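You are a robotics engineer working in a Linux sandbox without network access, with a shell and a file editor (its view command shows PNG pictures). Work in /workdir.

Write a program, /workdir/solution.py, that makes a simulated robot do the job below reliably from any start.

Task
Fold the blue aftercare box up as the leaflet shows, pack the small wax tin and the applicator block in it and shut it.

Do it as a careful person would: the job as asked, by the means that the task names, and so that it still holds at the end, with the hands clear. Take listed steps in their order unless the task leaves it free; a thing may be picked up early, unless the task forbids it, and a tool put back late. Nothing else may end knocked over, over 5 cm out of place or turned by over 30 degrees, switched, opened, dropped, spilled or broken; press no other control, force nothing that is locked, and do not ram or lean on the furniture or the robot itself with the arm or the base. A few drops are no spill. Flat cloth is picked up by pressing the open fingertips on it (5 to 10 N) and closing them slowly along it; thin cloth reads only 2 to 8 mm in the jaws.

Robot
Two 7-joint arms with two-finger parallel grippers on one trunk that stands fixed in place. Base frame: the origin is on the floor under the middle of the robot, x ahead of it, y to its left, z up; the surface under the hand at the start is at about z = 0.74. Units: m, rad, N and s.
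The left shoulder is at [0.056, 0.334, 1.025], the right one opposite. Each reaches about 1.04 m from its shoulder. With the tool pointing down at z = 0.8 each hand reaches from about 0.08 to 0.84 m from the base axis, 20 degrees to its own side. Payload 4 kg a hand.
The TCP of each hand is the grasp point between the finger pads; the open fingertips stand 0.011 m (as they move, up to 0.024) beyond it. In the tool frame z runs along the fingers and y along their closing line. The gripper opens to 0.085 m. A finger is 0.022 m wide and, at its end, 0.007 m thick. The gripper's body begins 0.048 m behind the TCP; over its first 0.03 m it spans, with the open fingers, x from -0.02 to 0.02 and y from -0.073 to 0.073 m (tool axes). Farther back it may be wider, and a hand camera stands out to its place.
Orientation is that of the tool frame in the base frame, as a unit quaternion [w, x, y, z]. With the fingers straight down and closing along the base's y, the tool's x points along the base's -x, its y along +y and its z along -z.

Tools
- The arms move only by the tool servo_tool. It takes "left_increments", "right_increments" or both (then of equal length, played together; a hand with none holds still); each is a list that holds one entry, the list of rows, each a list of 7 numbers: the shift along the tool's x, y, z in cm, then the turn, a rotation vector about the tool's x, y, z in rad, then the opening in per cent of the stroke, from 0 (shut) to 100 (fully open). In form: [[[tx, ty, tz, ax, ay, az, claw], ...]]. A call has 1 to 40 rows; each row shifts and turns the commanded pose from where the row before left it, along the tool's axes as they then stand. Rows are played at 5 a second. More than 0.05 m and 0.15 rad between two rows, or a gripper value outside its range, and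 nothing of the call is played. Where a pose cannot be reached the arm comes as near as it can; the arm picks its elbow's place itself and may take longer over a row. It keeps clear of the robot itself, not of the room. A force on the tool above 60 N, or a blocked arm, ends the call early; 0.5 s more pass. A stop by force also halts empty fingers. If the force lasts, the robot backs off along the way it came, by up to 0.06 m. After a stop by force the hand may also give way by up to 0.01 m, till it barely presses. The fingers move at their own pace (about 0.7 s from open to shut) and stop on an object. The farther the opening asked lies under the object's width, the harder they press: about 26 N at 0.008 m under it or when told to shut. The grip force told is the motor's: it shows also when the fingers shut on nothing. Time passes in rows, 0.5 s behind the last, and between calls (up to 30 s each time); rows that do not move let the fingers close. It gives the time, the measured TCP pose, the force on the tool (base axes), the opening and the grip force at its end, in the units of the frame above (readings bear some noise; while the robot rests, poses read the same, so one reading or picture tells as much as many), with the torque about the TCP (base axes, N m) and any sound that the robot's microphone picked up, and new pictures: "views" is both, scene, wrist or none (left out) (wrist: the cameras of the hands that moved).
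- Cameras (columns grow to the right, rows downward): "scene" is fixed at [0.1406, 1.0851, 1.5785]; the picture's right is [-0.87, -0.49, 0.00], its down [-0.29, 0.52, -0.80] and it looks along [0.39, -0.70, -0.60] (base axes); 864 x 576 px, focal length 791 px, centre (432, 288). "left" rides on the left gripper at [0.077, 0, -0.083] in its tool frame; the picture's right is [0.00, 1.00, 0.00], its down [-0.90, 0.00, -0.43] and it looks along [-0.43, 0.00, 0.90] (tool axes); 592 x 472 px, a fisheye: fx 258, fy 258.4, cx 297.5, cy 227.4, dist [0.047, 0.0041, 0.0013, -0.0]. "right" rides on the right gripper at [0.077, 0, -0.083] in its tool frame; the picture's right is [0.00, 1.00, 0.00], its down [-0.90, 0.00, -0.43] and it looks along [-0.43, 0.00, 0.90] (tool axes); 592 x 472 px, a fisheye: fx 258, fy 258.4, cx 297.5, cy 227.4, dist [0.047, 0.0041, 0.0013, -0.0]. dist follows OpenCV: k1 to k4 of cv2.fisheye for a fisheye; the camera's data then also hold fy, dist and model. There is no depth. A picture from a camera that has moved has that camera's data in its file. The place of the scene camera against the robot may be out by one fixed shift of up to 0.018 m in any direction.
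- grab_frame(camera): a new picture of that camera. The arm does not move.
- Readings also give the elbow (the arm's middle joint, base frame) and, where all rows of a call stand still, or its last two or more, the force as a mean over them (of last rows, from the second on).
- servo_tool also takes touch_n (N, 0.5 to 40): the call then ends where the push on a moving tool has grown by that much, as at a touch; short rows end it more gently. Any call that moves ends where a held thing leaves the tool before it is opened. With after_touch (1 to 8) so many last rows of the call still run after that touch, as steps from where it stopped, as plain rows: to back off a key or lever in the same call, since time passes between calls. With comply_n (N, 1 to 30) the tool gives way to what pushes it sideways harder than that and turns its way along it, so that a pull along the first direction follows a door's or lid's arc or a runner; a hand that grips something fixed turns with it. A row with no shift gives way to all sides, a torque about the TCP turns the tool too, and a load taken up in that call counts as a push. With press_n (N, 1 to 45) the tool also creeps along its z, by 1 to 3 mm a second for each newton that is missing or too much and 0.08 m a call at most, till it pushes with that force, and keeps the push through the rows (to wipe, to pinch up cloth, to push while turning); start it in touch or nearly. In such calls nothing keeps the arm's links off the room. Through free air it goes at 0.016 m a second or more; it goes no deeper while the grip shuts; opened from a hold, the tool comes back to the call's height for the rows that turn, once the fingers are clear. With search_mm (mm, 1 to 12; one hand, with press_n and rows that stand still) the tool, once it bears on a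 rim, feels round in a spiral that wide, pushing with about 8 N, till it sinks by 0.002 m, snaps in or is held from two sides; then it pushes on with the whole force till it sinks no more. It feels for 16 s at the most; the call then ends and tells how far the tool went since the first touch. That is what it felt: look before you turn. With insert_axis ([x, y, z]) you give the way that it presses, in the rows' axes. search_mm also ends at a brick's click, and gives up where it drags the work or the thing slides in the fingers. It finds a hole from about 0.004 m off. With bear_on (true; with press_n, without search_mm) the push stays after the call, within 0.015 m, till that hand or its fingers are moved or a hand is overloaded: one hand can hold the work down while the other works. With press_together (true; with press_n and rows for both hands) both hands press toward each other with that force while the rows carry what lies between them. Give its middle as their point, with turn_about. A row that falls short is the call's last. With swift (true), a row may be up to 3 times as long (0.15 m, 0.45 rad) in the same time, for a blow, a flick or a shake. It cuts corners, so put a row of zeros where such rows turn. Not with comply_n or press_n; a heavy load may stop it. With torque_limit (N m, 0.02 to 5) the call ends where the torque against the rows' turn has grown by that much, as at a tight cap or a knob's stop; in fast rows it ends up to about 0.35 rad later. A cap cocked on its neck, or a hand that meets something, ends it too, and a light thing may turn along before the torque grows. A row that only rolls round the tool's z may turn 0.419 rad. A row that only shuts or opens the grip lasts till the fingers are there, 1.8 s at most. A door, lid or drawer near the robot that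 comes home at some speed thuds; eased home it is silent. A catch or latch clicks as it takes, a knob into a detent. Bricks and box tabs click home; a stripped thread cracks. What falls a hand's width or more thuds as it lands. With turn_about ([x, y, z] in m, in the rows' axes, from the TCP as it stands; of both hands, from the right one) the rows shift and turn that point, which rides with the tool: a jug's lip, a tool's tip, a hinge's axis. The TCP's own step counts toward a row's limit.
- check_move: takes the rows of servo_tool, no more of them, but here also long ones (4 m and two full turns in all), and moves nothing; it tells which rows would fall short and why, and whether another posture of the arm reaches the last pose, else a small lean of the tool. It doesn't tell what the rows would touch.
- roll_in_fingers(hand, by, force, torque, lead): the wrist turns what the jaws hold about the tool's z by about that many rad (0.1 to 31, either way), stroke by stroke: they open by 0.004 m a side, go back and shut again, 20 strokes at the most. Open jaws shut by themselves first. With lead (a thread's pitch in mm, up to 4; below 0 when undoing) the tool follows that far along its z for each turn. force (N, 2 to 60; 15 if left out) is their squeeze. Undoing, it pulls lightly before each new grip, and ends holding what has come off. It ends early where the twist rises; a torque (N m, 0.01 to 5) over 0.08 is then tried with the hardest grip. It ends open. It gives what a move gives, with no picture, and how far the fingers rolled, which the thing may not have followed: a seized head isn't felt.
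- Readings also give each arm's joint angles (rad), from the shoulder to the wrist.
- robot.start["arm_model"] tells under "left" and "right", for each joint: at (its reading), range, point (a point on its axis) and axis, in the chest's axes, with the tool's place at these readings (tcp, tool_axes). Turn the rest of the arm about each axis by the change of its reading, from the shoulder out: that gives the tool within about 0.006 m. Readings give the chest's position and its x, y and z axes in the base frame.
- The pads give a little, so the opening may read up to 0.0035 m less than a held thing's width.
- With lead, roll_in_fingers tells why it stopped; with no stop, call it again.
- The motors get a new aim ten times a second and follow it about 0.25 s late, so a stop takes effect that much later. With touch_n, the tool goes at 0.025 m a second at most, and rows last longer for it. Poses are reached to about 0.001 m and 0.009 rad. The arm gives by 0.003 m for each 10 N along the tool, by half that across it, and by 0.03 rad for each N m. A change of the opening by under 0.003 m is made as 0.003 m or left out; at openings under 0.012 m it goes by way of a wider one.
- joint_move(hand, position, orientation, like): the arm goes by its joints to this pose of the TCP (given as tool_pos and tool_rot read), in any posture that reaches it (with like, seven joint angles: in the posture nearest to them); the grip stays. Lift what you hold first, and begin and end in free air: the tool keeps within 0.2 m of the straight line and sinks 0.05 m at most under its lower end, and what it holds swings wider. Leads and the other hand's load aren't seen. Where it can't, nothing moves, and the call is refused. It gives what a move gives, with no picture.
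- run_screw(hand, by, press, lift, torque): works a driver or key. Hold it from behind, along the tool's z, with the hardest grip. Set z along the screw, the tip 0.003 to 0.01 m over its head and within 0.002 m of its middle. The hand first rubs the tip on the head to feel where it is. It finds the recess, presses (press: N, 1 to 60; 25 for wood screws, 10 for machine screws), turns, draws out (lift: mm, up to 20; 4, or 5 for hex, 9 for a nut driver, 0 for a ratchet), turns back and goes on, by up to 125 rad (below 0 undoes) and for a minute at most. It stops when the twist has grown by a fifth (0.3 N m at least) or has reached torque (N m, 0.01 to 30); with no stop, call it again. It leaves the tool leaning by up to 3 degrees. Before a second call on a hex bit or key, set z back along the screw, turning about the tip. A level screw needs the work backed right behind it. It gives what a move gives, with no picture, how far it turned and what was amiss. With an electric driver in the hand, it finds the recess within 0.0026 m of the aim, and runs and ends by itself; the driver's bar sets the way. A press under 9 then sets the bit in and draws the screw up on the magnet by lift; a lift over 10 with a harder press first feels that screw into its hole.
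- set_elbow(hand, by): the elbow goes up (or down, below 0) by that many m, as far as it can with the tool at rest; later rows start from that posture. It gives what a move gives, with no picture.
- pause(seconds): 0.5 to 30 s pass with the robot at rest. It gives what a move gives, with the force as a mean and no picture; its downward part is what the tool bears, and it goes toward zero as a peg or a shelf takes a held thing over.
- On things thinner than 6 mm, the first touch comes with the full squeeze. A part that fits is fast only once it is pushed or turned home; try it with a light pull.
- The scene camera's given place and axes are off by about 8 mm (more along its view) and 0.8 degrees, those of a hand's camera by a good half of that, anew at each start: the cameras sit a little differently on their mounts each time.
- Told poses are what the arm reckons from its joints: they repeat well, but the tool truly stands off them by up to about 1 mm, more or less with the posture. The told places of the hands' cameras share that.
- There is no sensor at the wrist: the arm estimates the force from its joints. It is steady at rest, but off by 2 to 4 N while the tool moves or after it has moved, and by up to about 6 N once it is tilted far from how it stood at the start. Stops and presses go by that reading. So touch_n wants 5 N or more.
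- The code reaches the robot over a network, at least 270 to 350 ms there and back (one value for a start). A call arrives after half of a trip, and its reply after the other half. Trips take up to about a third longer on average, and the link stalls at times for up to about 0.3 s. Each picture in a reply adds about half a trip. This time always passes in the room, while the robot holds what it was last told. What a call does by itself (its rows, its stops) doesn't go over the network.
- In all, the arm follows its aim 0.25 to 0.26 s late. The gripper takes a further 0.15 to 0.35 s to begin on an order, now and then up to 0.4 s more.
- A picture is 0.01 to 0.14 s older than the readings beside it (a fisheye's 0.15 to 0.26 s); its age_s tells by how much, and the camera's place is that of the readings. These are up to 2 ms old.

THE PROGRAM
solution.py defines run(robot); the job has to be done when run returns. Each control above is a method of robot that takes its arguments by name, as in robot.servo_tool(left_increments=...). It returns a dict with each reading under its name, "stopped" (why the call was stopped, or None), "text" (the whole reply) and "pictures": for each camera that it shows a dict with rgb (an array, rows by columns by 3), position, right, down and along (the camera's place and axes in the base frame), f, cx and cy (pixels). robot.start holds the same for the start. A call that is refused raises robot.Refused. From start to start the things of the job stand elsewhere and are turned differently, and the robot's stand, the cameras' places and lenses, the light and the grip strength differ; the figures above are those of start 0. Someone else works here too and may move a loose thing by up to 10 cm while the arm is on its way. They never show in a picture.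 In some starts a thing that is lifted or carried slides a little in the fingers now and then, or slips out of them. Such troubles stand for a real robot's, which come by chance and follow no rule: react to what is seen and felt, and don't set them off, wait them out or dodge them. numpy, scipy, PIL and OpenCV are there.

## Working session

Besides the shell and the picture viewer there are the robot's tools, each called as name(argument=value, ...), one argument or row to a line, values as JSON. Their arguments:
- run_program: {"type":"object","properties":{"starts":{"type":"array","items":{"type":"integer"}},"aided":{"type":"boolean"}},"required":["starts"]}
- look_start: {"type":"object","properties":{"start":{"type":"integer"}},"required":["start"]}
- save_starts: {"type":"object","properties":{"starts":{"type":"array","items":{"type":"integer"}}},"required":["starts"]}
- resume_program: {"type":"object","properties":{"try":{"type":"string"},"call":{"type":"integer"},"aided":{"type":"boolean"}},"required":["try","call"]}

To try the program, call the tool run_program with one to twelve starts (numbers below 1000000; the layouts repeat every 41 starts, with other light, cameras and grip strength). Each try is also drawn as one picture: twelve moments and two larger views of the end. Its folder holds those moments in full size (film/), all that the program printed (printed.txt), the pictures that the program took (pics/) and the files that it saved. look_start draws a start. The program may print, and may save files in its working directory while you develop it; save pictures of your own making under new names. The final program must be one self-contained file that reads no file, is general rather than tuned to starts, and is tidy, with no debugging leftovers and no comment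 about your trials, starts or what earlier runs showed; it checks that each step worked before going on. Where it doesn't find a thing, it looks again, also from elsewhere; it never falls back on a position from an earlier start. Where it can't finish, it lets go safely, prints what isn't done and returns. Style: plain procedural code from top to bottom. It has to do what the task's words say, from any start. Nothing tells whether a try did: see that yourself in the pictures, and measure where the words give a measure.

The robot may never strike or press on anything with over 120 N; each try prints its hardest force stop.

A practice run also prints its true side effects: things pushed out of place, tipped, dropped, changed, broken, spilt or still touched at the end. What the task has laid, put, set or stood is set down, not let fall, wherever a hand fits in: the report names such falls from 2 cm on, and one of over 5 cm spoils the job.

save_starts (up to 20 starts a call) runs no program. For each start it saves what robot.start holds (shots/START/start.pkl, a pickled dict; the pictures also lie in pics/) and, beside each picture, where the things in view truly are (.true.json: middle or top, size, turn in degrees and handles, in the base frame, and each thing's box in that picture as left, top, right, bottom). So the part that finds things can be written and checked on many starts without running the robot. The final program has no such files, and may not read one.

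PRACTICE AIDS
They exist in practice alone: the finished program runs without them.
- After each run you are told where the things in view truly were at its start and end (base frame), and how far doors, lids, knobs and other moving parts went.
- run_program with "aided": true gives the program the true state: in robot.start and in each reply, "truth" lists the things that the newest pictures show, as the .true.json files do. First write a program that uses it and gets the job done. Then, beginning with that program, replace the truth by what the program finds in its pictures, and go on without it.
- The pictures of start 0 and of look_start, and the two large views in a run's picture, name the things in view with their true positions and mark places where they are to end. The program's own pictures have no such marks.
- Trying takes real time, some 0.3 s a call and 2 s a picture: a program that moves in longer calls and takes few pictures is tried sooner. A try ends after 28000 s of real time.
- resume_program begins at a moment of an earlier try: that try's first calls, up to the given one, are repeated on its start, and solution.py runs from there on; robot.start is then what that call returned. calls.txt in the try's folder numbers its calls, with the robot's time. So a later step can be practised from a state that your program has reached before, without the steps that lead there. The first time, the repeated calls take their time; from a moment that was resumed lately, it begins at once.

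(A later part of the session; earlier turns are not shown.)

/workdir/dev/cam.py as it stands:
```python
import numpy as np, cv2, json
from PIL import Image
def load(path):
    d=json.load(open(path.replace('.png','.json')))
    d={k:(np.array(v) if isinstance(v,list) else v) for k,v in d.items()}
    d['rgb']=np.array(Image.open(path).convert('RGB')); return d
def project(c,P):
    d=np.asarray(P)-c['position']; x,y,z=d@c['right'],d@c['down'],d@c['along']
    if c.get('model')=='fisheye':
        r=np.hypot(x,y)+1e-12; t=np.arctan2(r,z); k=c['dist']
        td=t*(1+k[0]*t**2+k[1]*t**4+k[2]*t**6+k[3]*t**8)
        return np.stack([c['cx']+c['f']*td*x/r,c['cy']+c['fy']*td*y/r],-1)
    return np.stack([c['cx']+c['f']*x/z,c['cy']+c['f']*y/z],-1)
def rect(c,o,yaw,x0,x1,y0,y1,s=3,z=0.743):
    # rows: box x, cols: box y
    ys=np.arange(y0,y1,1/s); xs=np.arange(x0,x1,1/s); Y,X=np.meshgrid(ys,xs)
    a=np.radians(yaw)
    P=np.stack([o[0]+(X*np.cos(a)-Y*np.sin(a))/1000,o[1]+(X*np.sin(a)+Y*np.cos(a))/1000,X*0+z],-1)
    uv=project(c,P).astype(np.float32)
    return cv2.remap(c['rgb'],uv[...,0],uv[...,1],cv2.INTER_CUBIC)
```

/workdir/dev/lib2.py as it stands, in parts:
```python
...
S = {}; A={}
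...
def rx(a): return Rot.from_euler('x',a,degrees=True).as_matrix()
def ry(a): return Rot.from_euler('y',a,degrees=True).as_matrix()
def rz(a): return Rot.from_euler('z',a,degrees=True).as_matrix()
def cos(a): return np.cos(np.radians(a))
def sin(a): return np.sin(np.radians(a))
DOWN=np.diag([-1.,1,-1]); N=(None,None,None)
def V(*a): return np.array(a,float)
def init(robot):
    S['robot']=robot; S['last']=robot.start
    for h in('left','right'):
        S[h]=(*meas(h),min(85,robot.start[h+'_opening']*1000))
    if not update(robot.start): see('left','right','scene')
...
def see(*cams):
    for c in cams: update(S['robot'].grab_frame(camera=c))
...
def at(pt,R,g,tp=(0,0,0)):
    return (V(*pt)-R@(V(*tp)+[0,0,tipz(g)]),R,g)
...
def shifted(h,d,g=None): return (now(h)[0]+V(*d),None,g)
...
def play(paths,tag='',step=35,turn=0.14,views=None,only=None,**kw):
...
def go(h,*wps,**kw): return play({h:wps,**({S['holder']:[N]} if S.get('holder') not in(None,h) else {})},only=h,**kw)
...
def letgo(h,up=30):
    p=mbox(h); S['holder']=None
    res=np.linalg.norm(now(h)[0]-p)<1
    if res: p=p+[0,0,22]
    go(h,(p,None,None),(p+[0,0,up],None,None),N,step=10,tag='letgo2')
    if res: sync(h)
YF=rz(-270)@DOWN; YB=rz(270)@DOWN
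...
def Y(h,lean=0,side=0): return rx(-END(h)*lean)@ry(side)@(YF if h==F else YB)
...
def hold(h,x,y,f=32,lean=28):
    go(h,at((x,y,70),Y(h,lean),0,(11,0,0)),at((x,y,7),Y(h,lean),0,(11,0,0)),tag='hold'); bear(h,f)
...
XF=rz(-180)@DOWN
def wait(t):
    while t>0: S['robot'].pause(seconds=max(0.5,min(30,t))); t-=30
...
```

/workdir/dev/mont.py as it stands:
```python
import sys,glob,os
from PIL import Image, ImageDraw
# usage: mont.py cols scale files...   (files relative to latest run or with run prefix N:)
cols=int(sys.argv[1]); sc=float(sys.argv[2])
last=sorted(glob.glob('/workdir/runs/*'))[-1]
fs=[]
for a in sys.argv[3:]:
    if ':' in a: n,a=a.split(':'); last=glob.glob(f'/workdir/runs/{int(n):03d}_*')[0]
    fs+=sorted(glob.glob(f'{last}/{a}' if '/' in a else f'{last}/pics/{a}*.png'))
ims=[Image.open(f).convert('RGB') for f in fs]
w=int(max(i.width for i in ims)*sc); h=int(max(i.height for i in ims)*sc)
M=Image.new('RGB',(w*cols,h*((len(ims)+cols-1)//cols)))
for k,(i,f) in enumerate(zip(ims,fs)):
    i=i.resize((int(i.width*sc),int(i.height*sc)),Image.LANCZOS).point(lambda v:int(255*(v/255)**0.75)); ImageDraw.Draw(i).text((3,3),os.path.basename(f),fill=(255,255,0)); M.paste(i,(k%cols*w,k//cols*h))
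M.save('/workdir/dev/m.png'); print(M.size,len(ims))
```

resume_program(
  try="043_start26",
  call=103,
  aided=true,
)

```text
start 26: the program ran to its end; ended at 512 s after 40 calls; force stops 0; side effects: care box lid is still touched; picture: runs/044_start26/film.png
truly, at the start (base frame, m): blue aftercare box middle [0.497, 0.126, 0.741], turned -11.0 degrees; small wax tin middle [0.715, 0.011, 0.749], turned -25.0 degrees; blue aftercare box inside top [0.497, 0.128, 0.743], turned -11.0 degrees; applicator block middle [0.743, -0.105, 0.749], turned 74.0 degrees; blue aftercare box left lid wing middle [0.447, 0.352, 0.741], turned to 0.0 degrees (shut 90.0, open 0.0); blue aftercare box left back ear middle [0.417, 0.25, 0.741], turned to 0.0 degrees (shut 90.0, open 0.0); blue aftercare box lid middle [0.537, 0.331, 0.741], turned to 0.0 degrees (shut 90.0, open 0.0); blue aftercare box back wall middle [0.517, 0.231, 0.741], turned to -0.0 degrees (shut 90.0, open 0.0); blue aftercare box inner wall middle [0.465, -0.036, 0.741], turned to 0.0 degrees (shut 90.0, open 0.0); blue aftercare box lid flap middle [0.555, 0.427, 0.741], turned to 0.0 degrees (shut 90.0, open 0.0); blue aftercare box wall top middle [0.471, -0.008, 0.741], turned to -0.0 degrees (shut 90.0, open 0.0); blue aftercare box left side middle [0.396, 0.146, 0.741], turned to -0.0 degrees (shut 90.0, open 0.0); blue aftercare box right lid wing middle [0.627, 0.317, 0.741], turned to 0.0 degrees (shut 90.0, open 0.0); blue aftercare box right back ear middle [0.617, 0.211, 0.741], turned to 0.0 degrees (shut 90.0, open 0.0); blue aftercare box front wall middle [0.476, 0.021, 0.741], turned to -0.0 degrees (shut 90.0, open 0.0); blue aftercare box left front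 ear middle [0.376, 0.04, 0.741], turned to -0.0 degrees (shut 90.0, open 0.0)
truly, at the end (base frame, m): blue aftercare box middle [0.503, 0.151, 0.742], turned -11.0 degrees; small wax tin middle [0.715, 0.011, 0.749], turned -25.0 degrees; applicator block middle [0.743, -0.105, 0.749], turned 74.0 degrees; blue aftercare box wall top middle [0.488, 0.074, 0.792], turned to 92.0 degrees (shut 90.0, open 0.0); blue aftercare box front wall middle [0.487, 0.071, 0.767], turned to 89.4 degrees (shut 90.0, open 0.0); blue aftercare box lid flap middle [0.489, 0.078, 0.835], turned to 56.5 degrees (shut 90.0, open 0.0); blue aftercare box lid middle [0.506, 0.165, 0.82], turned to 73.5 degrees (shut 90.0, open 0.0); blue aftercare box right lid wing middle [0.574, 0.141, 0.803], turned to 91.0 degrees (shut 90.0, open 0.0); blue aftercare box left lid wing middle [0.435, 0.169, 0.803], turned to 94.0 degrees (shut 90.0, open 0.0); blue aftercare box right side middle [0.578, 0.136, 0.767], turned to 89.5 degrees (shut 90.0, open 0.0); blue aftercare box left side middle [0.428, 0.166, 0.767], turned to 89.5 degrees (shut 90.0, open 0.0); blue aftercare box back wall middle [0.52, 0.233, 0.767], turned to 85.4 degrees (shut 90.0, open 0.0); blue aftercare box right back ear middle [0.566, 0.219, 0.767], turned to 89.3 degrees (shut 90.0, open 0.0); blue aftercare box left back ear middle [0.471, 0.237, 0.767], turned to 89.3 degrees (shut 90.0, open 0.0); leaflet middle [0.794, 0.41, 0.873], turned -70.0 degrees
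truly, parts that move: blue aftercare box left lid wing turns from 90 (shut) to 0 (open) degrees: 0 at the start, 0 to 167.4 on the way, 94 at the end; blue aftercare box left back ear turns from 90 (shut) to 0 (open) degrees: 0 at the start, 0 to 92.8 on the way, 89.3 at the end; blue aftercare box lid turns from 90 (shut) to 0 (open) degrees: 0 at the start, -0.3 to 88.5 on the way, 73.5 at the end; blue aftercare box back wall turns from 90 (shut) to 0 (open) degrees: -0 at the start, -0.2 to 90.6 on the way, 85.4 at the end; blue aftercare box inner wall turns from 90 (shut) to 0 (open) degrees: 0 at the start, 0 to 86.5 on the way, 86.5 at the end; blue aftercare box lid flap turns from 90 (shut) to 0 (open) degrees: 0 at the start, 0 to 109.8 on the way, 56.5 at the end; blue aftercare box wall top turns from 90 (shut) to 0 (open) degrees: -0 at the start, -0 to 92.8 on the way, 92 at the end; blue aftercare box left side turns from 90 (shut) to 0 (open) degrees: -0 at the start, -0 to 89.7 on the way, 89.5 at the end
0 oF[-2. -0. -1.] 
[bear2] 460s r [ -0.9 -40.   28.4] e[ 2.5  5.7 14.8] 0.9d F[-1.  0. 19.] o0.0 oF[-2. -0. -1.] 
[grip] 464s l [-67.4 232.8  37.7] e[ 0.7 -0.3 -0.1] 0.2d F[-0. -2. -1.] o3.2 oF[-1.  0. 19.] 
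      llw=95.9 box=[0.496, 0.115, 0.741] -10.0 t0
[raise] 469s l [-67.5  99.9 156.5] e[0.6 0.5 0.3] 0.3d F[-1.  1. -5.] o3.2 oF[-1.  0. 19.] 
      bw=69.6 lbe=88.3 lid=0.3 llw=96.4 rbe=88.2 rs=89.4 box=[0.496, 0.116, 0.742] -10.0 t0
      bw=25.2 lbe=84.5 lfe=89.6 lid=-0.3 llw=94.6 rbe=83.3 box=[0.496, 0.116, 0.741] -10.0 t0
[letgo2] 476s r [ -1.3 -40.   99.2] e[-0.6  0.8  0.8] 0.1d F[-0. -0. -1.] o0.0 oF[-0.  0. -0.] 
       box=[0.496, 0.115, 0.741] -10.0 t0
[push] 485s l [  0.4  97.5 206.8] e[0.4 0.6 0.9] 0.5d F[-0.  1. -1.] o0.0 oF[-1.  2. -2.] 
      bw=57.4 lbe=87.4 lf=60.6 lid=45.8 rbe=87.3 wt=92.4 box=[0.496, 0.114, 0.741] -11.0 t0
[push] 490s l [  0.7   6.  128.2] e[0.7 0.3 0.6] 0.5d F[-2.  1.  1.] o0.0 oF[-1.  1. -2.] 
      bw=90.5 lbe=90.0 lid=58.8 rbe=90.0 box=[0.496, 0.114, 0.741] -11.0 t0
      lid=58.4 box=[0.496, 0.113, 0.741] -11.0 t0
[in] 496s r [ -1.1 -83.6 114. ] e[-1.1  0.6  1. ] 0.1d F[ 0.  2. -1.] o0.0 oF[-2.  1. -0.] 
      bw=90.1 lbe=89.6 lf=73.6 lid=62.6 rbe=89.6 box=[0.499, 0.128, 0.741] -11.0 t0
[both] 499s l [ 1.3 -8.7 96.3] e[1.3 0.4 1.1] 0.3d F[-1. -0.  0.] o0.0 oF[-1.  2. -1.] 
[both] 499s r [ -0.1 -95.7  80.8] e[-0.1  0.5  1. ] 0.2d F[-1.  2. -1.] o0.0 oF[-1. -0.  0.] 
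      bw=90.4 lbe=89.9 lf=60.7 lid=80.0 rbe=89.9 box=[0.501, 0.14, 0.741] -11.0 t0
      lf=64.4 lid=81.2 box=[0.502, 0.145, 0.741] -11.0 t0
[push] 502s l [  1.2 -11.2  88.1] e[ 1.2 -0.1  2. ] 0.4d F[-1. -0.  4.] o0.0 oF[-1.  2. -0.] 
      bw=87.5 lbe=89.4 lf=44.2 lid=87.3 rbe=89.4 wt=92.2 box=[0.503, 0.15, 0.741] -11.0 t0
[push] 505s l [  1.5 -15.9  86.2] e[ 1.5 -3.5 11.1] 0.6d F[-5. -4. 19.] o0.0 oF[-1. -1.  2.] 
      bw=87.1 lf=38.0 lid=88.5 llw=94.2 rlw=91.2 box=[0.503, 0.15, 0.741] -11.0 t0
      lf=37.7 box=[0.503, 0.15, 0.741] -11.0 t0
[press] 508s l [  4.2 -27.7  84.3] e[ 7.2  9.7 27.2] 1.8d F[-8. 15. 49.] o0.0 oF[-2. -6.  4.] 
      bw=90.6 lbe=92.8 lf=33.4 lid=86.2 llw=94.0 rbe=92.7 None
[letgo2] 511s l [  5.  -27.6 125.1] e[0.8 0.2 0.8] 0.4d F[-1.  1. -1.] o0.0 oF[-1.  3. -2.] 
      bw=85.4 lf=56.5 lid=73.5 None
      lbe=89.3 rbe=89.3 wt=92.0 box=[0.503, 0.151, 0.742] -11.0 t0
{'lid': 73.5, 'rlw': 91.0, 'lf': 56.5, 'llw': 94.0, 'bw': 85.4, 'lbe': 89.3, 'rbe': 89.3, 'ls': 89.5, 'rs': 89.5, 'iw': 86.5, 'wt': 92.0, 'fw': 89.4, 'lfe': 89.6}
```

```bash
cd /workdir; grep -E " 4(7|8)[0-9]\." runs/044_start26/calls.txt; cat > dev/e14.py <<'E'
def lidpt(bw,lid,u,n,x=0): return V(x,81.7,1.5)+rx(bw)@(V(0,51,0)+rx(lid)@V(0,u,n))
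def straddle(a,back=0):
    q=V(0,84.5+back,40); u=np.arange(40,120,0.2); P=np.array([lidpt(90,a,x,-1.5) for x in u]); p=P[np.argmin(abs(np.linalg.norm(P-q,axis=1)-86))]
    return at(q,rx(-np.degrees(np.arctan2(p[2]-q[2],q[1]-p[1])))@XF,85,(0,-42.5,0))
def run(robot):
    init(robot); S[F]=(*S[F][:2],0); f0=40
    RF=Y(F,42); tp=(-11,0,0); R=rx(-40)@XF; tb=(0,49,0)
    go(B,at((0,300,240),rx(-35)@rz(225)@DOWN,85),at((0,290,200),R,85,tb),at((0,280,90),R,85,tb),tag='pre',views='wrist')
    go(B,*[at(lidpt(a,0,153,-1.5)+[0,-9,-13 if a>30 else -5],R,85,tb) for a in range(30,91,5)],N,tag='push',views='wrist')
    def f(a,d,fl): return at(lidpt(90,a,153,0)+rx(90+a+fl)@V(0,d,-1.5),RF,0,tp)
    go(B,*[at(lidpt(90,a,130-a*0.5,-1.5),R,85,tb) for a in range(10,61,5)],N,step=10,tag='push',views='wrist')
    go(B,straddle(60,8),straddle(60),N,step=10,tag='straddle',views='wrist')
    go(F,at((0,-120,60),RF,0,tp),at((0,-120,110),RF,0,tp),tag='pre',views='wrist')
    go(F,*[f(60,28,x) for x in np.linspace(f0,104,6)],N,step=6,tag='in',views='wrist')
    aa=np.linspace(60,79,8)
    play({B:[straddle(a) for a in aa],F:[f(a,28-(a-60)*0.8,104-max(0,a-73)*2) for a in aa]},tag='both',views='wrist')
    go(F,at((0,-100,70),RF,0,tp),at((0,-86,45),RF,0,tp),tag='pre',views='wrist')
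    for a in(84,92):
        go(B,straddle(a),N,step=4,tag='push',views='wrist'); see('right')
    go(F,at((0,-100,85),RF,0,tp),at((0,-55,70),Y(F,20),0,(11,0,0)),at((-3,-55,38),Y(F,20),0,(11,0,0)),N,N,step=8,tag='press',views='wrist')
    letgo(F,60); see('right'); go(B,shifted(B,(0,20,50)),N,step=6,tag='off',views='wrist'); see('right'); wait(30); see('left','right'); print(A)
E
cat dev/lib2.py dev/e14.py > solution.py
```

```text
126 472.8 s servo_tool
127 475.9 s servo_tool
128 478.1 s servo_tool
129 481.7 s servo_tool
130 485.4 s servo_tool
131 489.5 s servo_tool
```

resume_program(
  try="044_start26",
  call=128,
  aided=true,
)

```text
start 26: the program ran to its end; ended at 516 s after 14 calls; force stops 0; side effects: care box lid is still touched; picture: runs/045_start26/film.png
truly, at the start (base frame, m): blue aftercare box middle [0.497, 0.126, 0.741], turned -11.0 degrees; small wax tin middle [0.715, 0.011, 0.749], turned -25.0 degrees; blue aftercare box inside top [0.497, 0.128, 0.743], turned -11.0 degrees; applicator block middle [0.743, -0.105, 0.749], turned 74.0 degrees; blue aftercare box left lid wing middle [0.447, 0.352, 0.741], turned to 0.0 degrees (shut 90.0, open 0.0); blue aftercare box left back ear middle [0.417, 0.25, 0.741], turned to 0.0 degrees (shut 90.0, open 0.0); blue aftercare box lid middle [0.537, 0.331, 0.741], turned to 0.0 degrees (shut 90.0, open 0.0); blue aftercare box back wall middle [0.517, 0.231, 0.741], turned to -0.0 degrees (shut 90.0, open 0.0); blue aftercare box inner wall middle [0.465, -0.036, 0.741], turned to 0.0 degrees (shut 90.0, open 0.0); blue aftercare box lid flap middle [0.555, 0.427, 0.741], turned to 0.0 degrees (shut 90.0, open 0.0); blue aftercare box wall top middle [0.471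, -0.008, 0.741], turned to -0.0 degrees (shut 90.0, open 0.0); blue aftercare box left side middle [0.396, 0.146, 0.741], turned to -0.0 degrees (shut 90.0, open 0.0); blue aftercare box right lid wing middle [0.627, 0.317, 0.741], turned to 0.0 degrees (shut 90.0, open 0.0); blue aftercare box right back ear middle [0.617, 0.211, 0.741], turned to 0.0 degrees (shut 90.0, open 0.0); blue aftercare box front wall middle [0.476, 0.021, 0.741], turned to -0.0 degrees (shut 90.0, open 0.0); blue aftercare box left front ear middle [0.376, 0.04, 0.741], turned to -0.0 degrees (shut 90.0, open 0.0)
truly, at the end (base frame, m): small wax tin middle [0.715, 0.011, 0.749], turned -25.0 degrees; applicator block middle [0.743, -0.105, 0.749], turned 74.0 degrees; blue aftercare box lid middle [0.503, 0.129, 0.789], turned to 93.4 degrees (shut 90.0, open 0.0); blue aftercare box back wall middle [0.517, 0.204, 0.767], turned to 89.0 degrees (shut 90.0, open 0.0); blue aftercare box wall top middle [0.487, 0.047, 0.792], turned to 92.3 degrees (shut 90.0, open 0.0); blue aftercare box right back ear middle [0.564, 0.192, 0.767], turned to 89.5 degrees (shut 90.0, open 0.0); blue aftercare box right lid wing middle [0.573, 0.113, 0.77], turned to 90.2 degrees (shut 90.0, open 0.0); blue aftercare box left lid wing middle [0.432, 0.14, 0.77], turned to 93.0 degrees (shut 90.0, open 0.0); blue aftercare box right side middle [0.577, 0.109, 0.767], turned to 89.6 degrees (shut 90.0, open 0.0); blue aftercare box front wall middle [0.486, 0.043, 0.767], turned to 89.5 degrees (shut 90.0, open 0.0); blue aftercare box inner wall middle [0.487, 0.05, 0.767], turned to 86.9 degrees (shut 90.0, open 0.0); blue aftercare box lid flap middle [0.488, 0.054, 0.765], turned to 86.6 degrees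 (shut 90.0, open 0.0); blue aftercare box left side middle [0.426, 0.138, 0.767], turned to 89.6 degrees (shut 90.0, open 0.0); leaflet middle [0.794, 0.41, 0.873], turned -70.0 degrees
truly, parts that move: blue aftercare box left lid wing turns from 90 (shut) to 0 (open) degrees: 0 at the start, 0 to 167.4 on the way, 93 at the end; blue aftercare box left back ear turns from 90 (shut) to 0 (open) degrees: 0 at the start, 0 to 90.2 on the way, 89.5 at the end; blue aftercare box lid turns from 90 (shut) to 0 (open) degrees: 0 at the start, -0.3 to 93.4 on the way, 93.4 at the end; blue aftercare box back wall turns from 90 (shut) to 0 (open) degrees: -0 at the start, -0 to 90.6 on the way, 89 at the end; blue aftercare box inner wall turns from 90 (shut) to 0 (open) degrees: 0 at the start, 0 to 86.9 on the way, 86.9 at the end; blue aftercare box lid flap turns from 90 (shut) to 0 (open) degrees: 0 at the start, 0 to 120 on the way, 86.6 at the end; blue aftercare box wall top turns from 90 (shut) to 0 (open) degrees: -0 at the start, -0 to 92.7 on the way, 92.3 at the end; blue aftercare box left side turns from 90 (shut) to 0 (open) degrees: -0 at the start, -0 to 89.7 on the way, 89.6 at the end
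      bw=25.1 fw=89.5 iw=86.5 lbe=84.5 lf=60.2 lid=-0.3 llw=94.6 ls=89.6 rfe=89.6 rlw=91.4 rs=89.4 wt=92.7 box=[0.496, 0.115, 0.741] -10.0 t0
      rbe=83.3 box=[0.496, 0.115, 0.741] -10.0 t0
[push] 486s l [  0.2 118.8 169. ] e[ 0.2  0.  -0.4] 0.3d F[-0.  1.  1.] o85.2 oF[-1.  1. -1.] 
      bw=55.1 lbe=87.2 lf=60.9 lid=48.7 rbe=87.1 box=[0.497, 0.114, 0.741] -11.0 t0
[push] 491s l [ 1.8 45.4 83.9] e[1.8 4.9 3.2] 0.8d F[-4.  7.  9.] o84.8 oF[-1. -1. -0.] 
      bw=90.6 fw=90.5 lbe=90.2 lid=69.4 rbe=90.2 box=[0.497, 0.111, 0.741] -11.0 t0
[straddle] 493s l [ 0.8 57.4 77.5] e[0.8 0.  3. ] 0.4d F[-1.  1.  7.] o83.6 oF[-0. -1. -0.] 
      bw=89.2 lbe=89.6 lf=60.6 lid=61.0 rbe=89.6 box=[0.497, 0.112, 0.741] -11.0 t0
      bw=89.5 fw=89.4 lid=60.8 box=[0.497, 0.112, 0.741] -11.0 t0
[in] 500s r [ -0.4 -84.4 113.3] e[-0.4 -0.2  0.3] 0.3d F[-1. -0. -0.] o0.0 oF[-1.  2.  7.] 
      bw=87.8 iw=86.7 lf=98.7 lid=62.9 box=[0.497, 0.112, 0.741] -11.0 t0
[both] 503s l [ 1.5 49.7 71.7] e[1.5 1.4 6.9] 0.4d F[-2.  2. 16.] o85.6 oF[ 0.  3. -1.] 
[both] 503s r [ -1.  -96.2  80.1] e[-1.   0.1  0.3] 0.3d F[ 0.  3. -1.] o0.0 oF[-2.  2. 16.] 
      bw=87.0 lf=90.4 lid=76.9 box=[0.497, 0.112, 0.741] -11.0 t0
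      bw=86.8 lf=89.7 lid=77.2 box=[0.497, 0.112, 0.741] -11.0 t0
[push] 506s l [ 1.8 46.3 72.2] e[ 1.8 -0.  10.5] 0.8d F[-4.  1. 21.] o88.0 oF[-1.  3. -2.] 
      bw=86.0 lf=88.5 lid=78.1 box=[0.497, 0.112, 0.741] -11.0 t0
       box=[0.497, 0.112, 0.741] -11.0 t0
[push] 508s l [ 2.  39.6 74.2] e[ 2.  -4.2 17.8] 2.0d F[-7. -2. 33.] o84.8 oF[-1.  3. -2.] 
      lf=88.0 llw=94.2 rlw=91.1 box=[0.497, 0.112, 0.741] -11.0 t0
       box=[0.497, 0.112, 0.741] -11.0 t0
[press] 514s r [  1.6 -65.1  77.6] e[  4.6 -12.2  13.3] 1.2d F[ -2. -27.  26.] o0.0 oF[ 0. 12. 21.] 
      bw=86.9 fw=89.8 lf=120.0 lid=86.8 llw=93.1 rlw=90.3 box=[0.504, 0.129, 0.741] -11.0 t0
[letgo2] 516s r [ -2.7 -82.8 119.8] e[ -0.7   0.3 -17.8] 0.3d F[ 0.  0. -1.] o0.0 oF[-1.  2.  2.] stopped in row 7 (left hand): the held thing left the tool; the commanded pose is now the measured one
```

```bash
cd /workdir; tail -2 runs/045_start26/calls.txt; cat > dev/e14b.py <<'E'
def run(robot):
    init(robot); S[F]=(*S[F][:2],0)
    go(F,shifted(F,(0,-70,0)),tag='pre')
    see('right'); go(B,shifted(B,(0,50,120)),N,step=6,tag='off',views='wrist'); see('right')
    for i in range(3): wait(30); see('left','right'); print(A)
E
cat dev/lib2.py dev/e14b.py > solution.py;  python3 dev/mont.py 4 0.7 $(ls runs/045_start26/pics | grep left.png | sed 's/.png//')
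```

```text
141 513.5 s servo_tool
142 516.0 s servo_tool
(1656, 660) 7
```

resume_program(
  try="045_start26",
  call=142,
  aided=true,
)

```text
start 26: the program ran to its end; ended at 621 s after 13 calls; force stops 0; side effects: none; picture: runs/046_start26/film.png
truly, at the start (base frame, m): blue aftercare box middle [0.497, 0.126, 0.741], turned -11.0 degrees; small wax tin middle [0.715, 0.011, 0.749], turned -25.0 degrees; blue aftercare box inside top [0.497, 0.128, 0.743], turned -11.0 degrees; applicator block middle [0.743, -0.105, 0.749], turned 74.0 degrees; blue aftercare box left lid wing middle [0.447, 0.352, 0.741], turned to 0.0 degrees (shut 90.0, open 0.0); blue aftercare box left back ear middle [0.417, 0.25, 0.741], turned to 0.0 degrees (shut 90.0, open 0.0); blue aftercare box lid middle [0.537, 0.331, 0.741], turned to 0.0 degrees (shut 90.0, open 0.0); blue aftercare box back wall middle [0.517, 0.231, 0.741], turned to -0.0 degrees (shut 90.0, open 0.0); blue aftercare box inner wall middle [0.465, -0.036, 0.741], turned to 0.0 degrees (shut 90.0, open 0.0); blue aftercare box lid flap middle [0.555, 0.427, 0.741], turned to 0.0 degrees (shut 90.0, open 0.0); blue aftercare box wall top middle [0.471, -0.008, 0.741], turned to -0.0 degrees (shut 90.0, open 0.0); blue aftercare box left side middle [0.396, 0.146, 0.741], turned to -0.0 degrees (shut 90.0, open 0.0); blue aftercare box right lid wing middle [0.627, 0.317, 0.741], turned to 0.0 degrees (shut 90.0, open 0.0); blue aftercare box right back ear middle [0.617, 0.211, 0.741], turned to 0.0 degrees (shut 90.0, open 0.0); blue aftercare box front wall middle [0.476, 0.021, 0.741], turned to -0.0 degrees (shut 90.0, open 0.0); blue aftercare box left front ear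 middle [0.376, 0.04, 0.741], turned to -0.0 degrees (shut 90.0, open 0.0)
truly, at the end (base frame, m): blue aftercare box middle [0.502, 0.124, 0.742], turned -11.0 degrees; small wax tin middle [0.715, 0.011, 0.749], turned -25.0 degrees; applicator block middle [0.743, -0.105, 0.749], turned 74.0 degrees; blue aftercare box wall top middle [0.487, 0.047, 0.792], turned to 92.3 degrees (shut 90.0, open 0.0); blue aftercare box front wall middle [0.486, 0.043, 0.767], turned to 89.5 degrees (shut 90.0, open 0.0); blue aftercare box inner wall middle [0.487, 0.05, 0.767], turned to 86.9 degrees (shut 90.0, open 0.0); blue aftercare box lid flap middle [0.488, 0.055, 0.77], turned to 86.7 degrees (shut 90.0, open 0.0); blue aftercare box right front ear middle [0.533, 0.038, 0.767], turned to 89.6 degrees (shut 90.0, open 0.0); blue aftercare box lid middle [0.503, 0.131, 0.792], turned to 93.0 degrees (shut 90.0, open 0.0); blue aftercare box back wall middle [0.517, 0.205, 0.767], turned to 87.5 degrees (shut 90.0, open 0.0); blue aftercare box right lid wing middle [0.573, 0.114, 0.772], turned to 90.2 degrees (shut 90.0, open 0.0); blue aftercare box left side middle [0.426, 0.138, 0.767], turned to 89.6 degrees (shut 90.0, open 0.0); blue aftercare box right side middle [0.577, 0.109, 0.767], turned to 89.6 degrees (shut 90.0, open 0.0); leaflet middle [0.794, 0.41, 0.873], turned -70.0 degrees
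truly, parts that move: blue aftercare box left lid wing turns from 90 (shut) to 0 (open) degrees: 0 at the start, 0 to 94.6 on the way, 93 at the end; blue aftercare box left back ear turns from 90 (shut) to 0 (open) degrees: 0 at the start, 0 to 90.2 on the way, 89.4 at the end; blue aftercare box lid turns from 90 (shut) to 0 (open) degrees: 0 at the start, -0.3 to 93.4 on the way, 93 at the end; blue aftercare box back wall turns from 90 (shut) to 0 (open) degrees: -0 at the start, -0 to 90.6 on the way, 87.5 at the end; blue aftercare box inner wall turns from 90 (shut) to 0 (open) degrees: 0 at the start, 0 to 86.9 on the way, 86.9 at the end; blue aftercare box lid flap turns from 90 (shut) to 0 (open) degrees: 0 at the start, 0 to 120 on the way, 86.7 at the end; blue aftercare box wall top turns from 90 (shut) to 0 (open) degrees: -0 at the start, -0 to 92.7 on the way, 92.3 at the end; blue aftercare box left side turns from 90 (shut) to 0 (open) degrees: -0 at the start, -0 to 89.6 on the way, 89.6 at the end
      bw=89.0 fw=89.5 iw=86.9 lbe=89.5 lf=86.6 lid=93.4 llw=93.0 ls=89.6 rbe=89.5 rlw=90.2 rs=89.6 wt=92.3 box=[0.502, 0.124, 0.741] -11.0 t0
[off] 525s l [  1.8  85.  185.5] e[ 0.3 -0.7 -0.6] 0.5d F[-1.  1. -1.] o85.2 oF[-1.  1. -0.] 
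      bw=87.5 lid=93.0 rfe=89.6 box=[0.502, 0.124, 0.742] -11.0 t0
{'lid': 93.0, 'bw': 87.5, 'wt': 92.3, 'rbe': 89.4, 'lbe': 89.4, 'rlw': 90.2, 'llw': 93.0, 'rs': 89.6, 'fw': 89.5, 'iw': 86.9, 'lf': 86.7, 'ls': 89.6, 'rfe': 89.6}
{'lid': 93.0, 'bw': 87.5, 'wt': 92.3, 'rbe': 89.4, 'lbe': 89.4, 'rlw': 90.2, 'llw': 93.0, 'rs': 89.6, 'fw': 89.5, 'iw': 86.9, 'lf': 86.7, 'ls': 89.6, 'rfe': 89.6}
{'lid': 93.0, 'bw': 87.5, 'wt': 92.3, 'rbe': 89.4, 'lbe': 89.4, 'rlw': 90.2, 'llw': 93.0, 'rs': 89.6, 'fw': 89.5, 'iw': 86.9, 'lf': 86.7, 'ls': 89.6, 'rfe': 89.6}
```

View /workdir/dev/m.png

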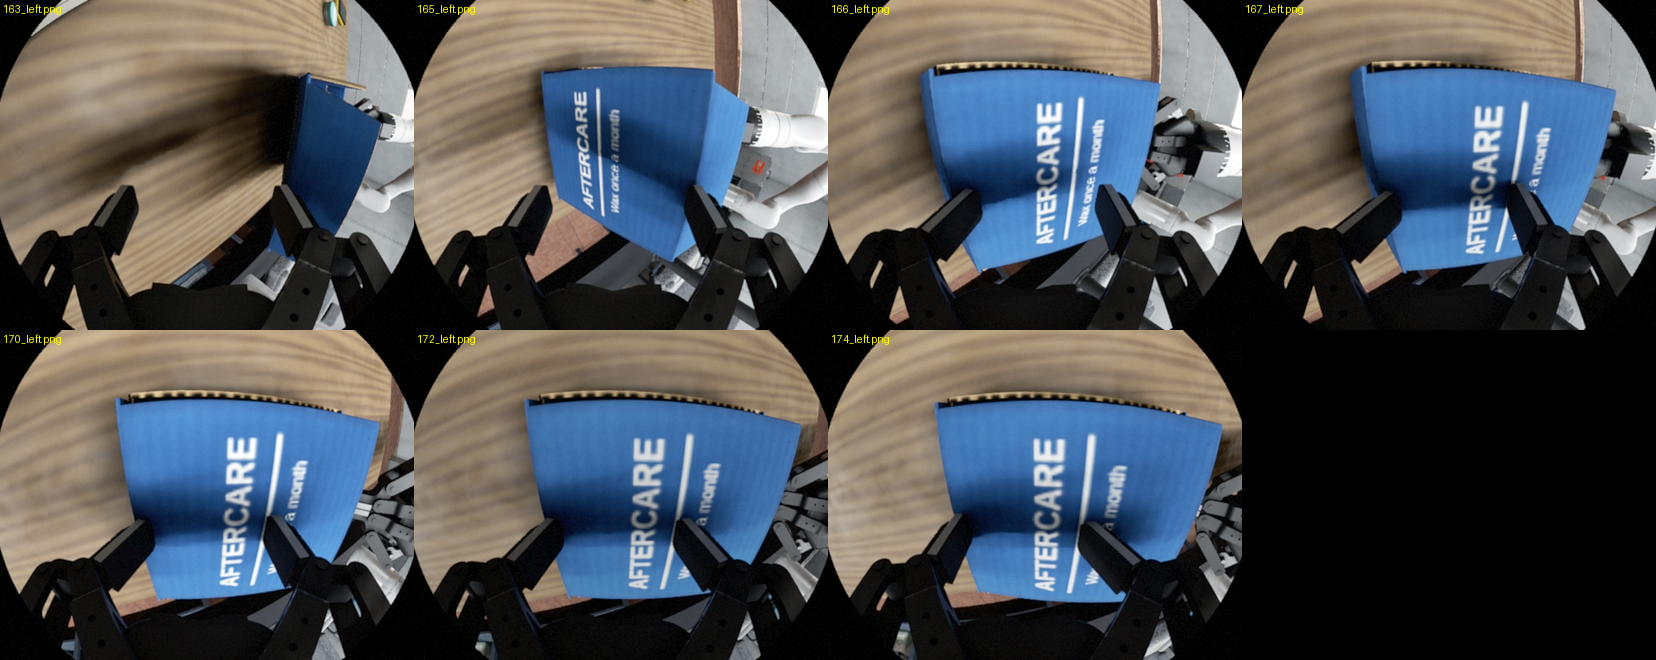

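```bash
cd /workdir; cat > dev/top.py <<'E'
import sys,pickle; sys.path.insert(0,'dev')
import numpy as np,cv2
from cam import project
from geo import truth,pose
def top(c,s=5):
    xs=np.arange(1100,150,-s)/1000; ys=np.arange(800,-500,-s)/1000; Y,X=np.meshgrid(ys,xs)
    P=np.stack([X,Y,X*0+0.74],-1); c={k:(np.array(v) if isinstance(v,list) else v) for k,v in c.items()}
    uv=project(c,P).astype(np.float32)
    return cv2.remap(cv2.GaussianBlur(c['rgb'],(3,3),0),uv[...,0],uv[...,1],cv2.INTER_LINEAR)
ims=[]
for s in range(int(sys.argv[1]),int(sys.argv[2])):
    d=pickle.load(open(f'shots/{s}/start.pkl','rb'))['pictures']
    T=[top(d[k]) for k in('left','right','scene')]
    sat=np.array([(t.max(-1).astype(int)-t.min(-1))*(1.0 if i<2 else 0.9) for i,t in enumerate(T)])
    sat=np.array([cv2.blur(x.astype(np.float32),(5,5)) for x in sat])
    im=np.take_along_axis(np.array(T),sat.argmax(0)[None,...,None],0)[0].copy()
    cv2.putText(im,str(s),(3,15),0,0.5,(255,255,0),2)
    for x,y in((0.5,0),(0.5,0.334),(0.5,-0.334)): cv2.drawMarker(im,(int((800-y*1000)/5),int((1100-x*1000)/5)),(255,0,0),0,6)
    ims.append(im)
while len(ims)%7: ims.append(ims[0]*0)
M=np.vstack([np.hstack(ims[i:i+7]) for i in range(0,len(ims),7)])
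cv2.imwrite('dev/m.png',M[...,::-1])
E
python3 dev/top.py 0 41
```

```text
(no output)
```

View /workdir/dev/m.png

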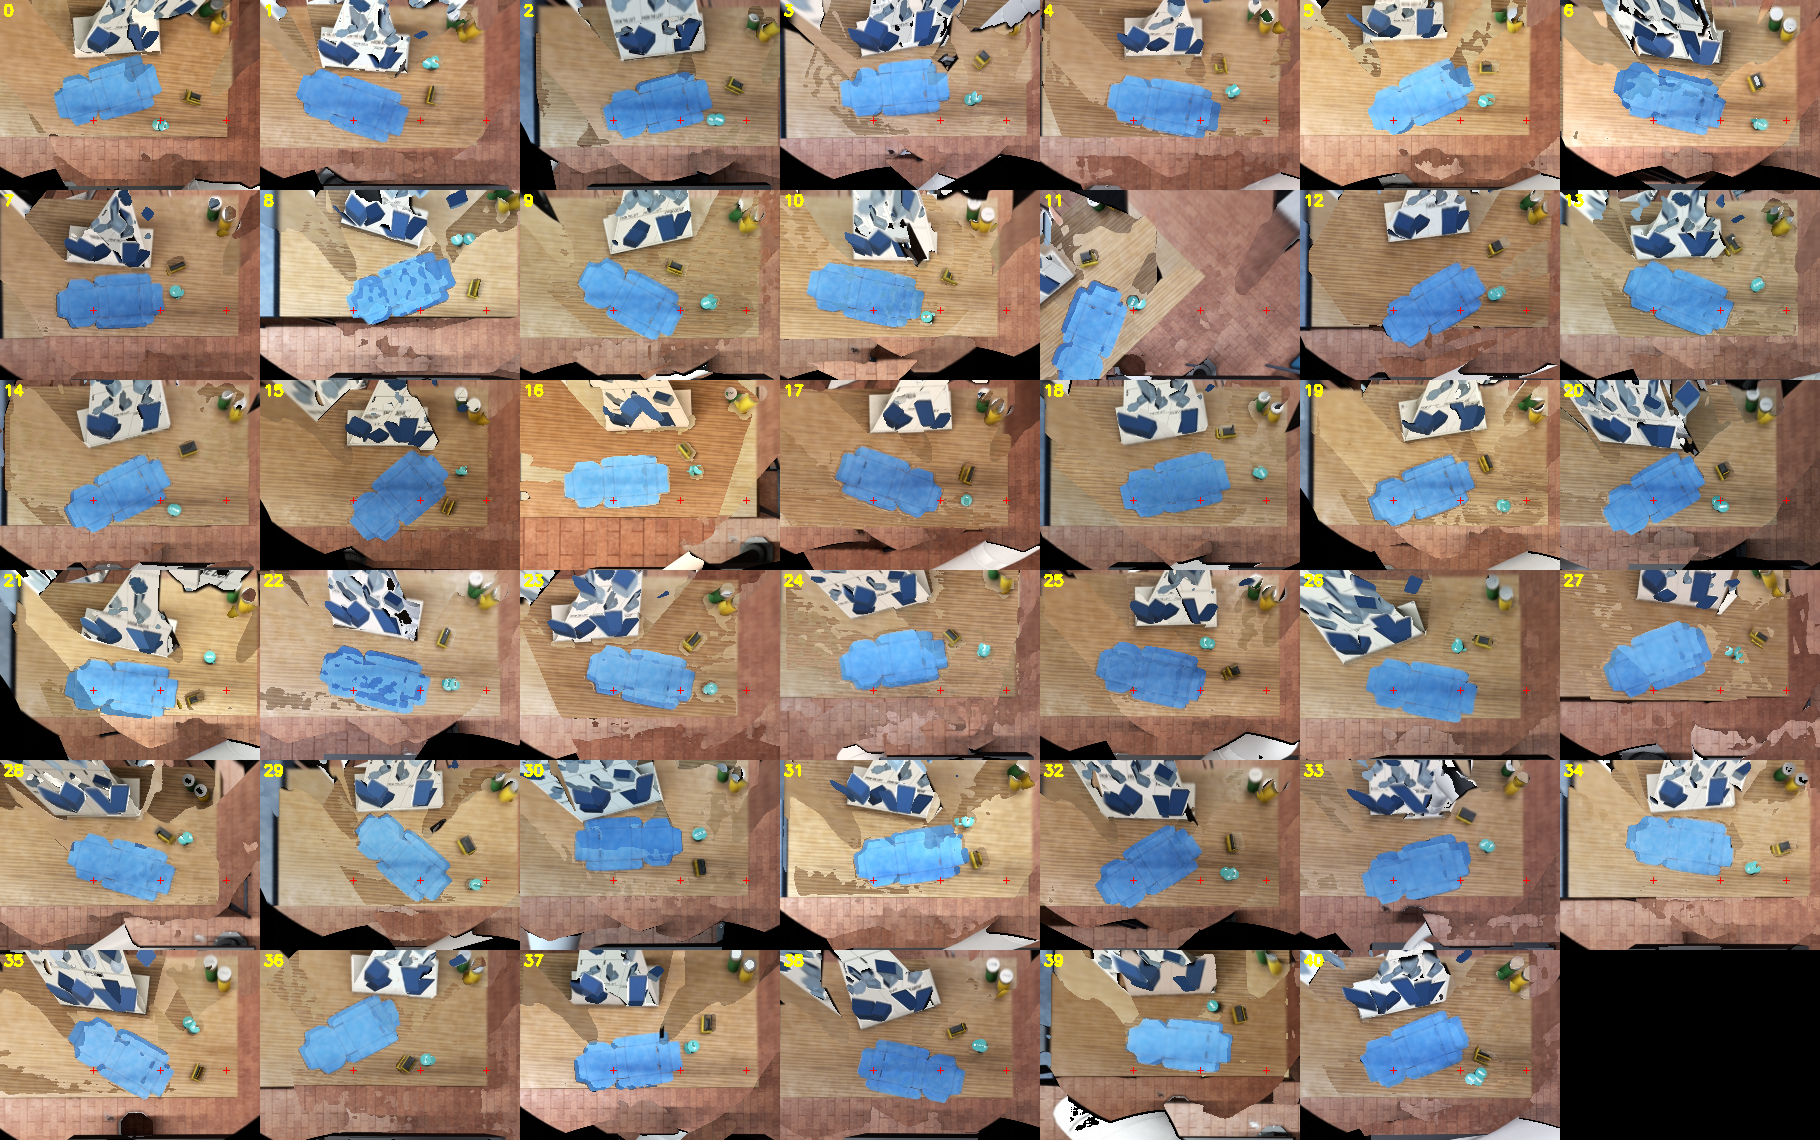

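```bash
cd /workdir; cat > dev/e15.py <<'E'
def bp(a,rho,n=0): return V(0,81.7,1.5)+rx(a)@V(0,rho,n)
def run(robot):
    init(robot)
    go(F,shifted(F,(0,0,70)),at((0,-45,80),Y(F,15),0),tag='pre',views='wrist'); hold(F,0,-45,25,15)
    g=40; R=lambda l: rx(-l)@XF; tp=(0,-g/2,0)
    go(B,at((0,335,90),rx(-6)@rz(225)@DOWN,g),at((0,335,70),R(6),g,tp),at((0,335,12),R(6),g,tp),tag='pre',views='wrist')
    go(B,at((0,332,0.5),R(6),g,tp),N,at((0,320.5,0.5),R(6),g,tp),N,step=5,tag='in',views='wrist')
    for a0 in (1,7,16,31):
        go(B,*[at(bp(a,239-a/8,-1),R(6),g,tp) for a in np.linspace(a0,{1:6,7:15,16:30,31:45}[a0],6)],N,step=10,tag='arc',views='wrist')
    go(B,at(bp(30,236,-1),R(6),g,tp),at(bp(28,262,-1),R(6),g,tp),N,step=12,tag='rel',views='both')
E
cat dev/lib2.py dev/e15.py > solution.py
```

```text
(no output)
```

resume_program(
  try="030_start26",
  call=75,
  aided=true,
)

```text
start 26: the program ran to its end; ended at 359 s after 11 calls; force stops 0; side effects: care box is still touched; picture: runs/047_start26/film.png
truly, at the start (base frame, m): blue aftercare box middle [0.497, 0.126, 0.741], turned -11.0 degrees; small wax tin middle [0.715, 0.011, 0.749], turned -25.0 degrees; blue aftercare box inside top [0.497, 0.128, 0.743], turned -11.0 degrees; applicator block middle [0.743, -0.105, 0.749], turned 74.0 degrees; blue aftercare box left lid wing middle [0.447, 0.352, 0.741], turned to 0.0 degrees (shut 90.0, open 0.0); blue aftercare box left back ear middle [0.417, 0.25, 0.741], turned to 0.0 degrees (shut 90.0, open 0.0); blue aftercare box lid middle [0.537, 0.331, 0.741], turned to 0.0 degrees (shut 90.0, open 0.0); blue aftercare box back wall middle [0.517, 0.231, 0.741], turned to -0.0 degrees (shut 90.0, open 0.0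); blue aftercare box inner wall middle [0.465, -0.036, 0.741], turned to 0.0 degrees (shut 90.0, open 0.0); blue aftercare box lid flap middle [0.555, 0.427, 0.741], turned to 0.0 degrees (shut 90.0, open 0.0); blue aftercare box wall top middle [0.471, -0.008, 0.741], turned to -0.0 degrees (shut 90.0, open 0.0); blue aftercare box left side middle [0.396, 0.146, 0.741], turned to -0.0 degrees (shut 90.0, open 0.0); blue aftercare box right lid wing middle [0.627, 0.317, 0.741], turned to 0.0 degrees (shut 90.0, open 0.0); blue aftercare box right back ear middle [0.617, 0.211, 0.741], turned to 0.0 degrees (shut 90.0, open 0.0); blue aftercare box front wall middle [0.476, 0.021, 0.741], turned to -0.0 degrees (shut 90.0, open 0.0); blue aftercare box left front ear middle [0.376, 0.04, 0.741], turned to -0.0 degrees (shut 90.0, open 0.0)
truly, at the end (base frame, m): blue aftercare box middle [0.493, 0.123, 0.741], turned -10.0 degrees; small wax tin middle [0.715, 0.011, 0.749], turned -25.0 degrees; blue aftercare box inside top [0.494, 0.124, 0.743], turned -10.0 degrees; applicator block middle [0.743, -0.105, 0.749], turned 74.0 degrees; blue aftercare box inner wall middle [0.48, 0.049, 0.767], turned to 86.4 degrees (shut 90.0, open 0.0); blue aftercare box front wall middle [0.479, 0.042, 0.767], turned to 89.5 degrees (shut 90.0, open 0.0); blue aftercare box wall top middle [0.479, 0.046, 0.792], turned to 92.8 degrees (shut 90.0, open 0.0); blue aftercare box left front ear middle [0.433, 0.054, 0.767], turned to 89.6 degrees (shut 90.0, open 0.0); blue aftercare box right front ear middle [0.526, 0.037, 0.767], turned to 89.6 degrees (shut 90.0, open 0.0); blue aftercare box left side middle [0.418, 0.136, 0.767], turned to 89.7 degrees (shut 90.0, open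 0.0); blue aftercare box right side middle [0.569, 0.109, 0.767], turned to 89.7 degrees (shut 90.0, open 0.0); blue aftercare box lid flap middle [0.547, 0.418, 0.788], turned to 1.1 degrees (shut 90.0, open 0.0); blue aftercare box left back ear middle [0.46, 0.211, 0.767], turned to 84.4 degrees (shut 90.0, open 0.0); blue aftercare box right back ear middle [0.555, 0.194, 0.767], turned to 83.2 degrees (shut 90.0, open 0.0); blue aftercare box back wall middle [0.512, 0.228, 0.741], turned to -0.0 degrees (shut 90.0, open 0.0); blue aftercare box lid middle [0.53, 0.326, 0.762], turned to 15.4 degrees (shut 90.0, open 0.0)
truly, parts that move: blue aftercare box left lid wing turns from 90 (shut) to 0 (open) degrees: 0 at the start, 0 to 0 on the way, 0 at the end; blue aftercare box left back ear turns from 90 (shut) to 0 (open) degrees: 0 at the start, 0 to 84.4 on the way, 84.4 at the end; blue aftercare box lid turns from 90 (shut) to 0 (open) degrees: 0 at the start, 0 to 47.2 on the way, 15.4 at the end; blue aftercare box back wall turns from 90 (shut) to 0 (open) degrees: -0 at the start, -0.2 to 5.6 on the way, -0 at the end; blue aftercare box inner wall turns from 90 (shut) to 0 (open) degrees: 0 at the start, 0 to 86.4 on the way, 86.4 at the end; blue aftercare box lid flap turns from 90 (shut) to 0 (open) degrees: 0 at the start, 0 to 8.5 on the way, 1.1 at the end; blue aftercare box wall top turns from 90 (shut) to 0 (open) degrees: -0 at the start, -0 to 92.8 on the way, 92.8 at the end; blue aftercare box left side turns from 90 (shut) to 0 (open) degrees: -0 at the start, -0 to 89.7 on the way, 89.7 at the end
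      bw=-0.2 iw=86.4 lbe=84.4 ls=89.7 rbe=83.2 rs=89.7 wt=92.8 box=[0.493, 0.123, 0.742] -10.0 t0
      fw=89.5 box=[0.493, 0.123, 0.742] -10.0 t0
[bear1] 335s r [ -0.6 -41.4  28.3] e[ 2.1  3.  13.5] 0.6d F[-1.  1. 18.] o0.0 oF[-1.  0. -1.] 
[bear2] 337s r [ -0.7 -41.5  28.2] e[ 3.4  4.3 18.3] 0.9d F[-2. -1. 25.] o0.0 oF[-1. -0. -2.] 
      lfe=89.6 box=[0.493, 0.123, 0.741] -10.0 t0
[in] 343s l [  0.2 309.4  24.5] e[0.2 6.7 1.6] 0.9d F[-1. 10.  2.] o41.6 oF[-2. -1. 25.] 
      bw=0.0 box=[0.493, 0.123, 0.741] -10.0 t0
[arc] 346s l [  0.  307.5  48.5] e[0.  6.5 0.6] 0.9d F[-2. 10. -1.] o41.6 oF[-2. -1. 25.] 
      lf=4.8 lid=6.0 box=[0.493, 0.123, 0.741] -10.0 t0
[arc] 348s l [ -0.1 299.4  86.1] e[-0.1  6.2  1.7] 0.9d F[-1. 10.  1.] o41.6 oF[-2. -1. 26.] 
      lf=8.3 lid=13.3 box=[0.493, 0.123, 0.741] -10.0 t0
[arc] 352s l [ -0.1 270.8 141.8] e[-0.1  2.6  1.1] 0.6d F[-1.  5.  2.] o40.8 oF[-2. -1. 25.] 
      lf=8.5 lid=33.6 rfe=89.6 box=[0.493, 0.123, 0.741] -10.0 t0
[arc] 355s l [  0.1 228.7 188.7] e[ 0.1 -1.   0.4] 0.3d F[-1.  2.  0.] o40.4 oF[-2. -1. 25.] 
      bw=5.6 lf=5.5 lid=47.2 box=[0.493, 0.123, 0.741] -10.0 t0
      bw=-0.0 lf=1.1 lid=15.4 box=[0.493, 0.123, 0.741] -10.0 t0
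```

```bash
cd /workdir; tail -3 runs/047_start26/calls.txt; cat > dev/e15.py <<'E'
def lidpt(bw,lid,u,n,x=0): return V(x,81.7,1.5)+rx(bw)@(V(0,51,0)+rx(lid)@V(0,u,n))
def airwing(s,b,l):
    u=95; L=39.5; g=50
    def R(t): return rx(b+l)@ry(s*t)@rx(-20)@YF
    tp=(-11,-s*g/2,0)
    def pad(a,r,deep,t): return at(lidpt(b,l,u,r*sin(a)-deep*cos(a),s*(72+r*cos(a)+deep*sin(a))),R(t),g,tp)
    go(F,pad(0,L+8,-60,8),pad(0,L+8,4,8),N,tag='pre',views='wrist')
    go(F,pad(0,L-14,4,8),N,step=5,tag='in',views='wrist')
    for a0 in(5,25,45):
        go(F,*[pad(a,L-14+a/8,4,8-a*0.5) for a in range(a0,a0+16,5)],N,step=6,tag='arc',views='wrist')
    go(F,pad(50,L+10,4,0),pad(0,L+10,-50,10),step=15,tag='rel',views='wrist')
    tp=(-11,s*7,0)
    def arc(a,r): return at(lidpt(b,l,u,r*sin(a)-1.5*cos(a),s*(72+r*cos(a)+1.5*sin(a))),R(10),0,tp)
    go(F,at(lidpt(b,l,u,50,s*120),R(10),0,tp),N,N,at(lidpt(b,l,u,-3,s*120),R(10),0,tp),tag='close')
    go(F,*[arc(a,28) for a in range(0,91,10)],N,step=10,tag='bend',views='wrist')
    go(F,*[arc(a,28+max(0,a-130)/8) for a in range(100,176,5)],N,step=10,tag='bend',views='both')
    go(F,*[arc(a,30) for a in range(160,69,-15)],at(lidpt(b,l,u,70,s*95),R(0),0,tp),step=15,tag='rel',views='wrist')
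def run(robot):
    init(robot); S[F]=(*S[F][:2],0); S['holder']=F
    g=40; R=lambda l: rx(-l)@XF; tp=(0,-g/2,0)
    go(B,*[at(lidpt(0,a,190-(a-50)*1.5,-2),R(8),g,tp) for a in range(55,83,3)],at(lidpt(0,82,140,0),R(8),20,(0,-10,0)),at(lidpt(0,82,138,0),R(8),0),N,N,N,step=10,tag='grip',views='wrist')
    def pose(b,l): return at(lidpt(b,l,138,0),R(90-b-l),0)
    go(B,*[pose(90*t,82*(1-t)) for t in np.linspace(0,1,15)],N,tag='raise',views='both')
    go(B,*[pose(b,90-b) for b in (85,80,75,70)],N,tag='raise',views='wrist')
    letgo(F,70)
    go(F,at((0,-60,130),Y(F,40),50),at((0,-10,150),Y(F,70),50),tag='pre',views='both'); S['holder']=B
    airwing(1,70,20); airwing(-1,70,20)
E
cat dev/lib2.py dev/e15.py > solution.py
```

```text
84 351.8 s servo_tool
85 355.3 s servo_tool
86 358.5 s servo_tool
```

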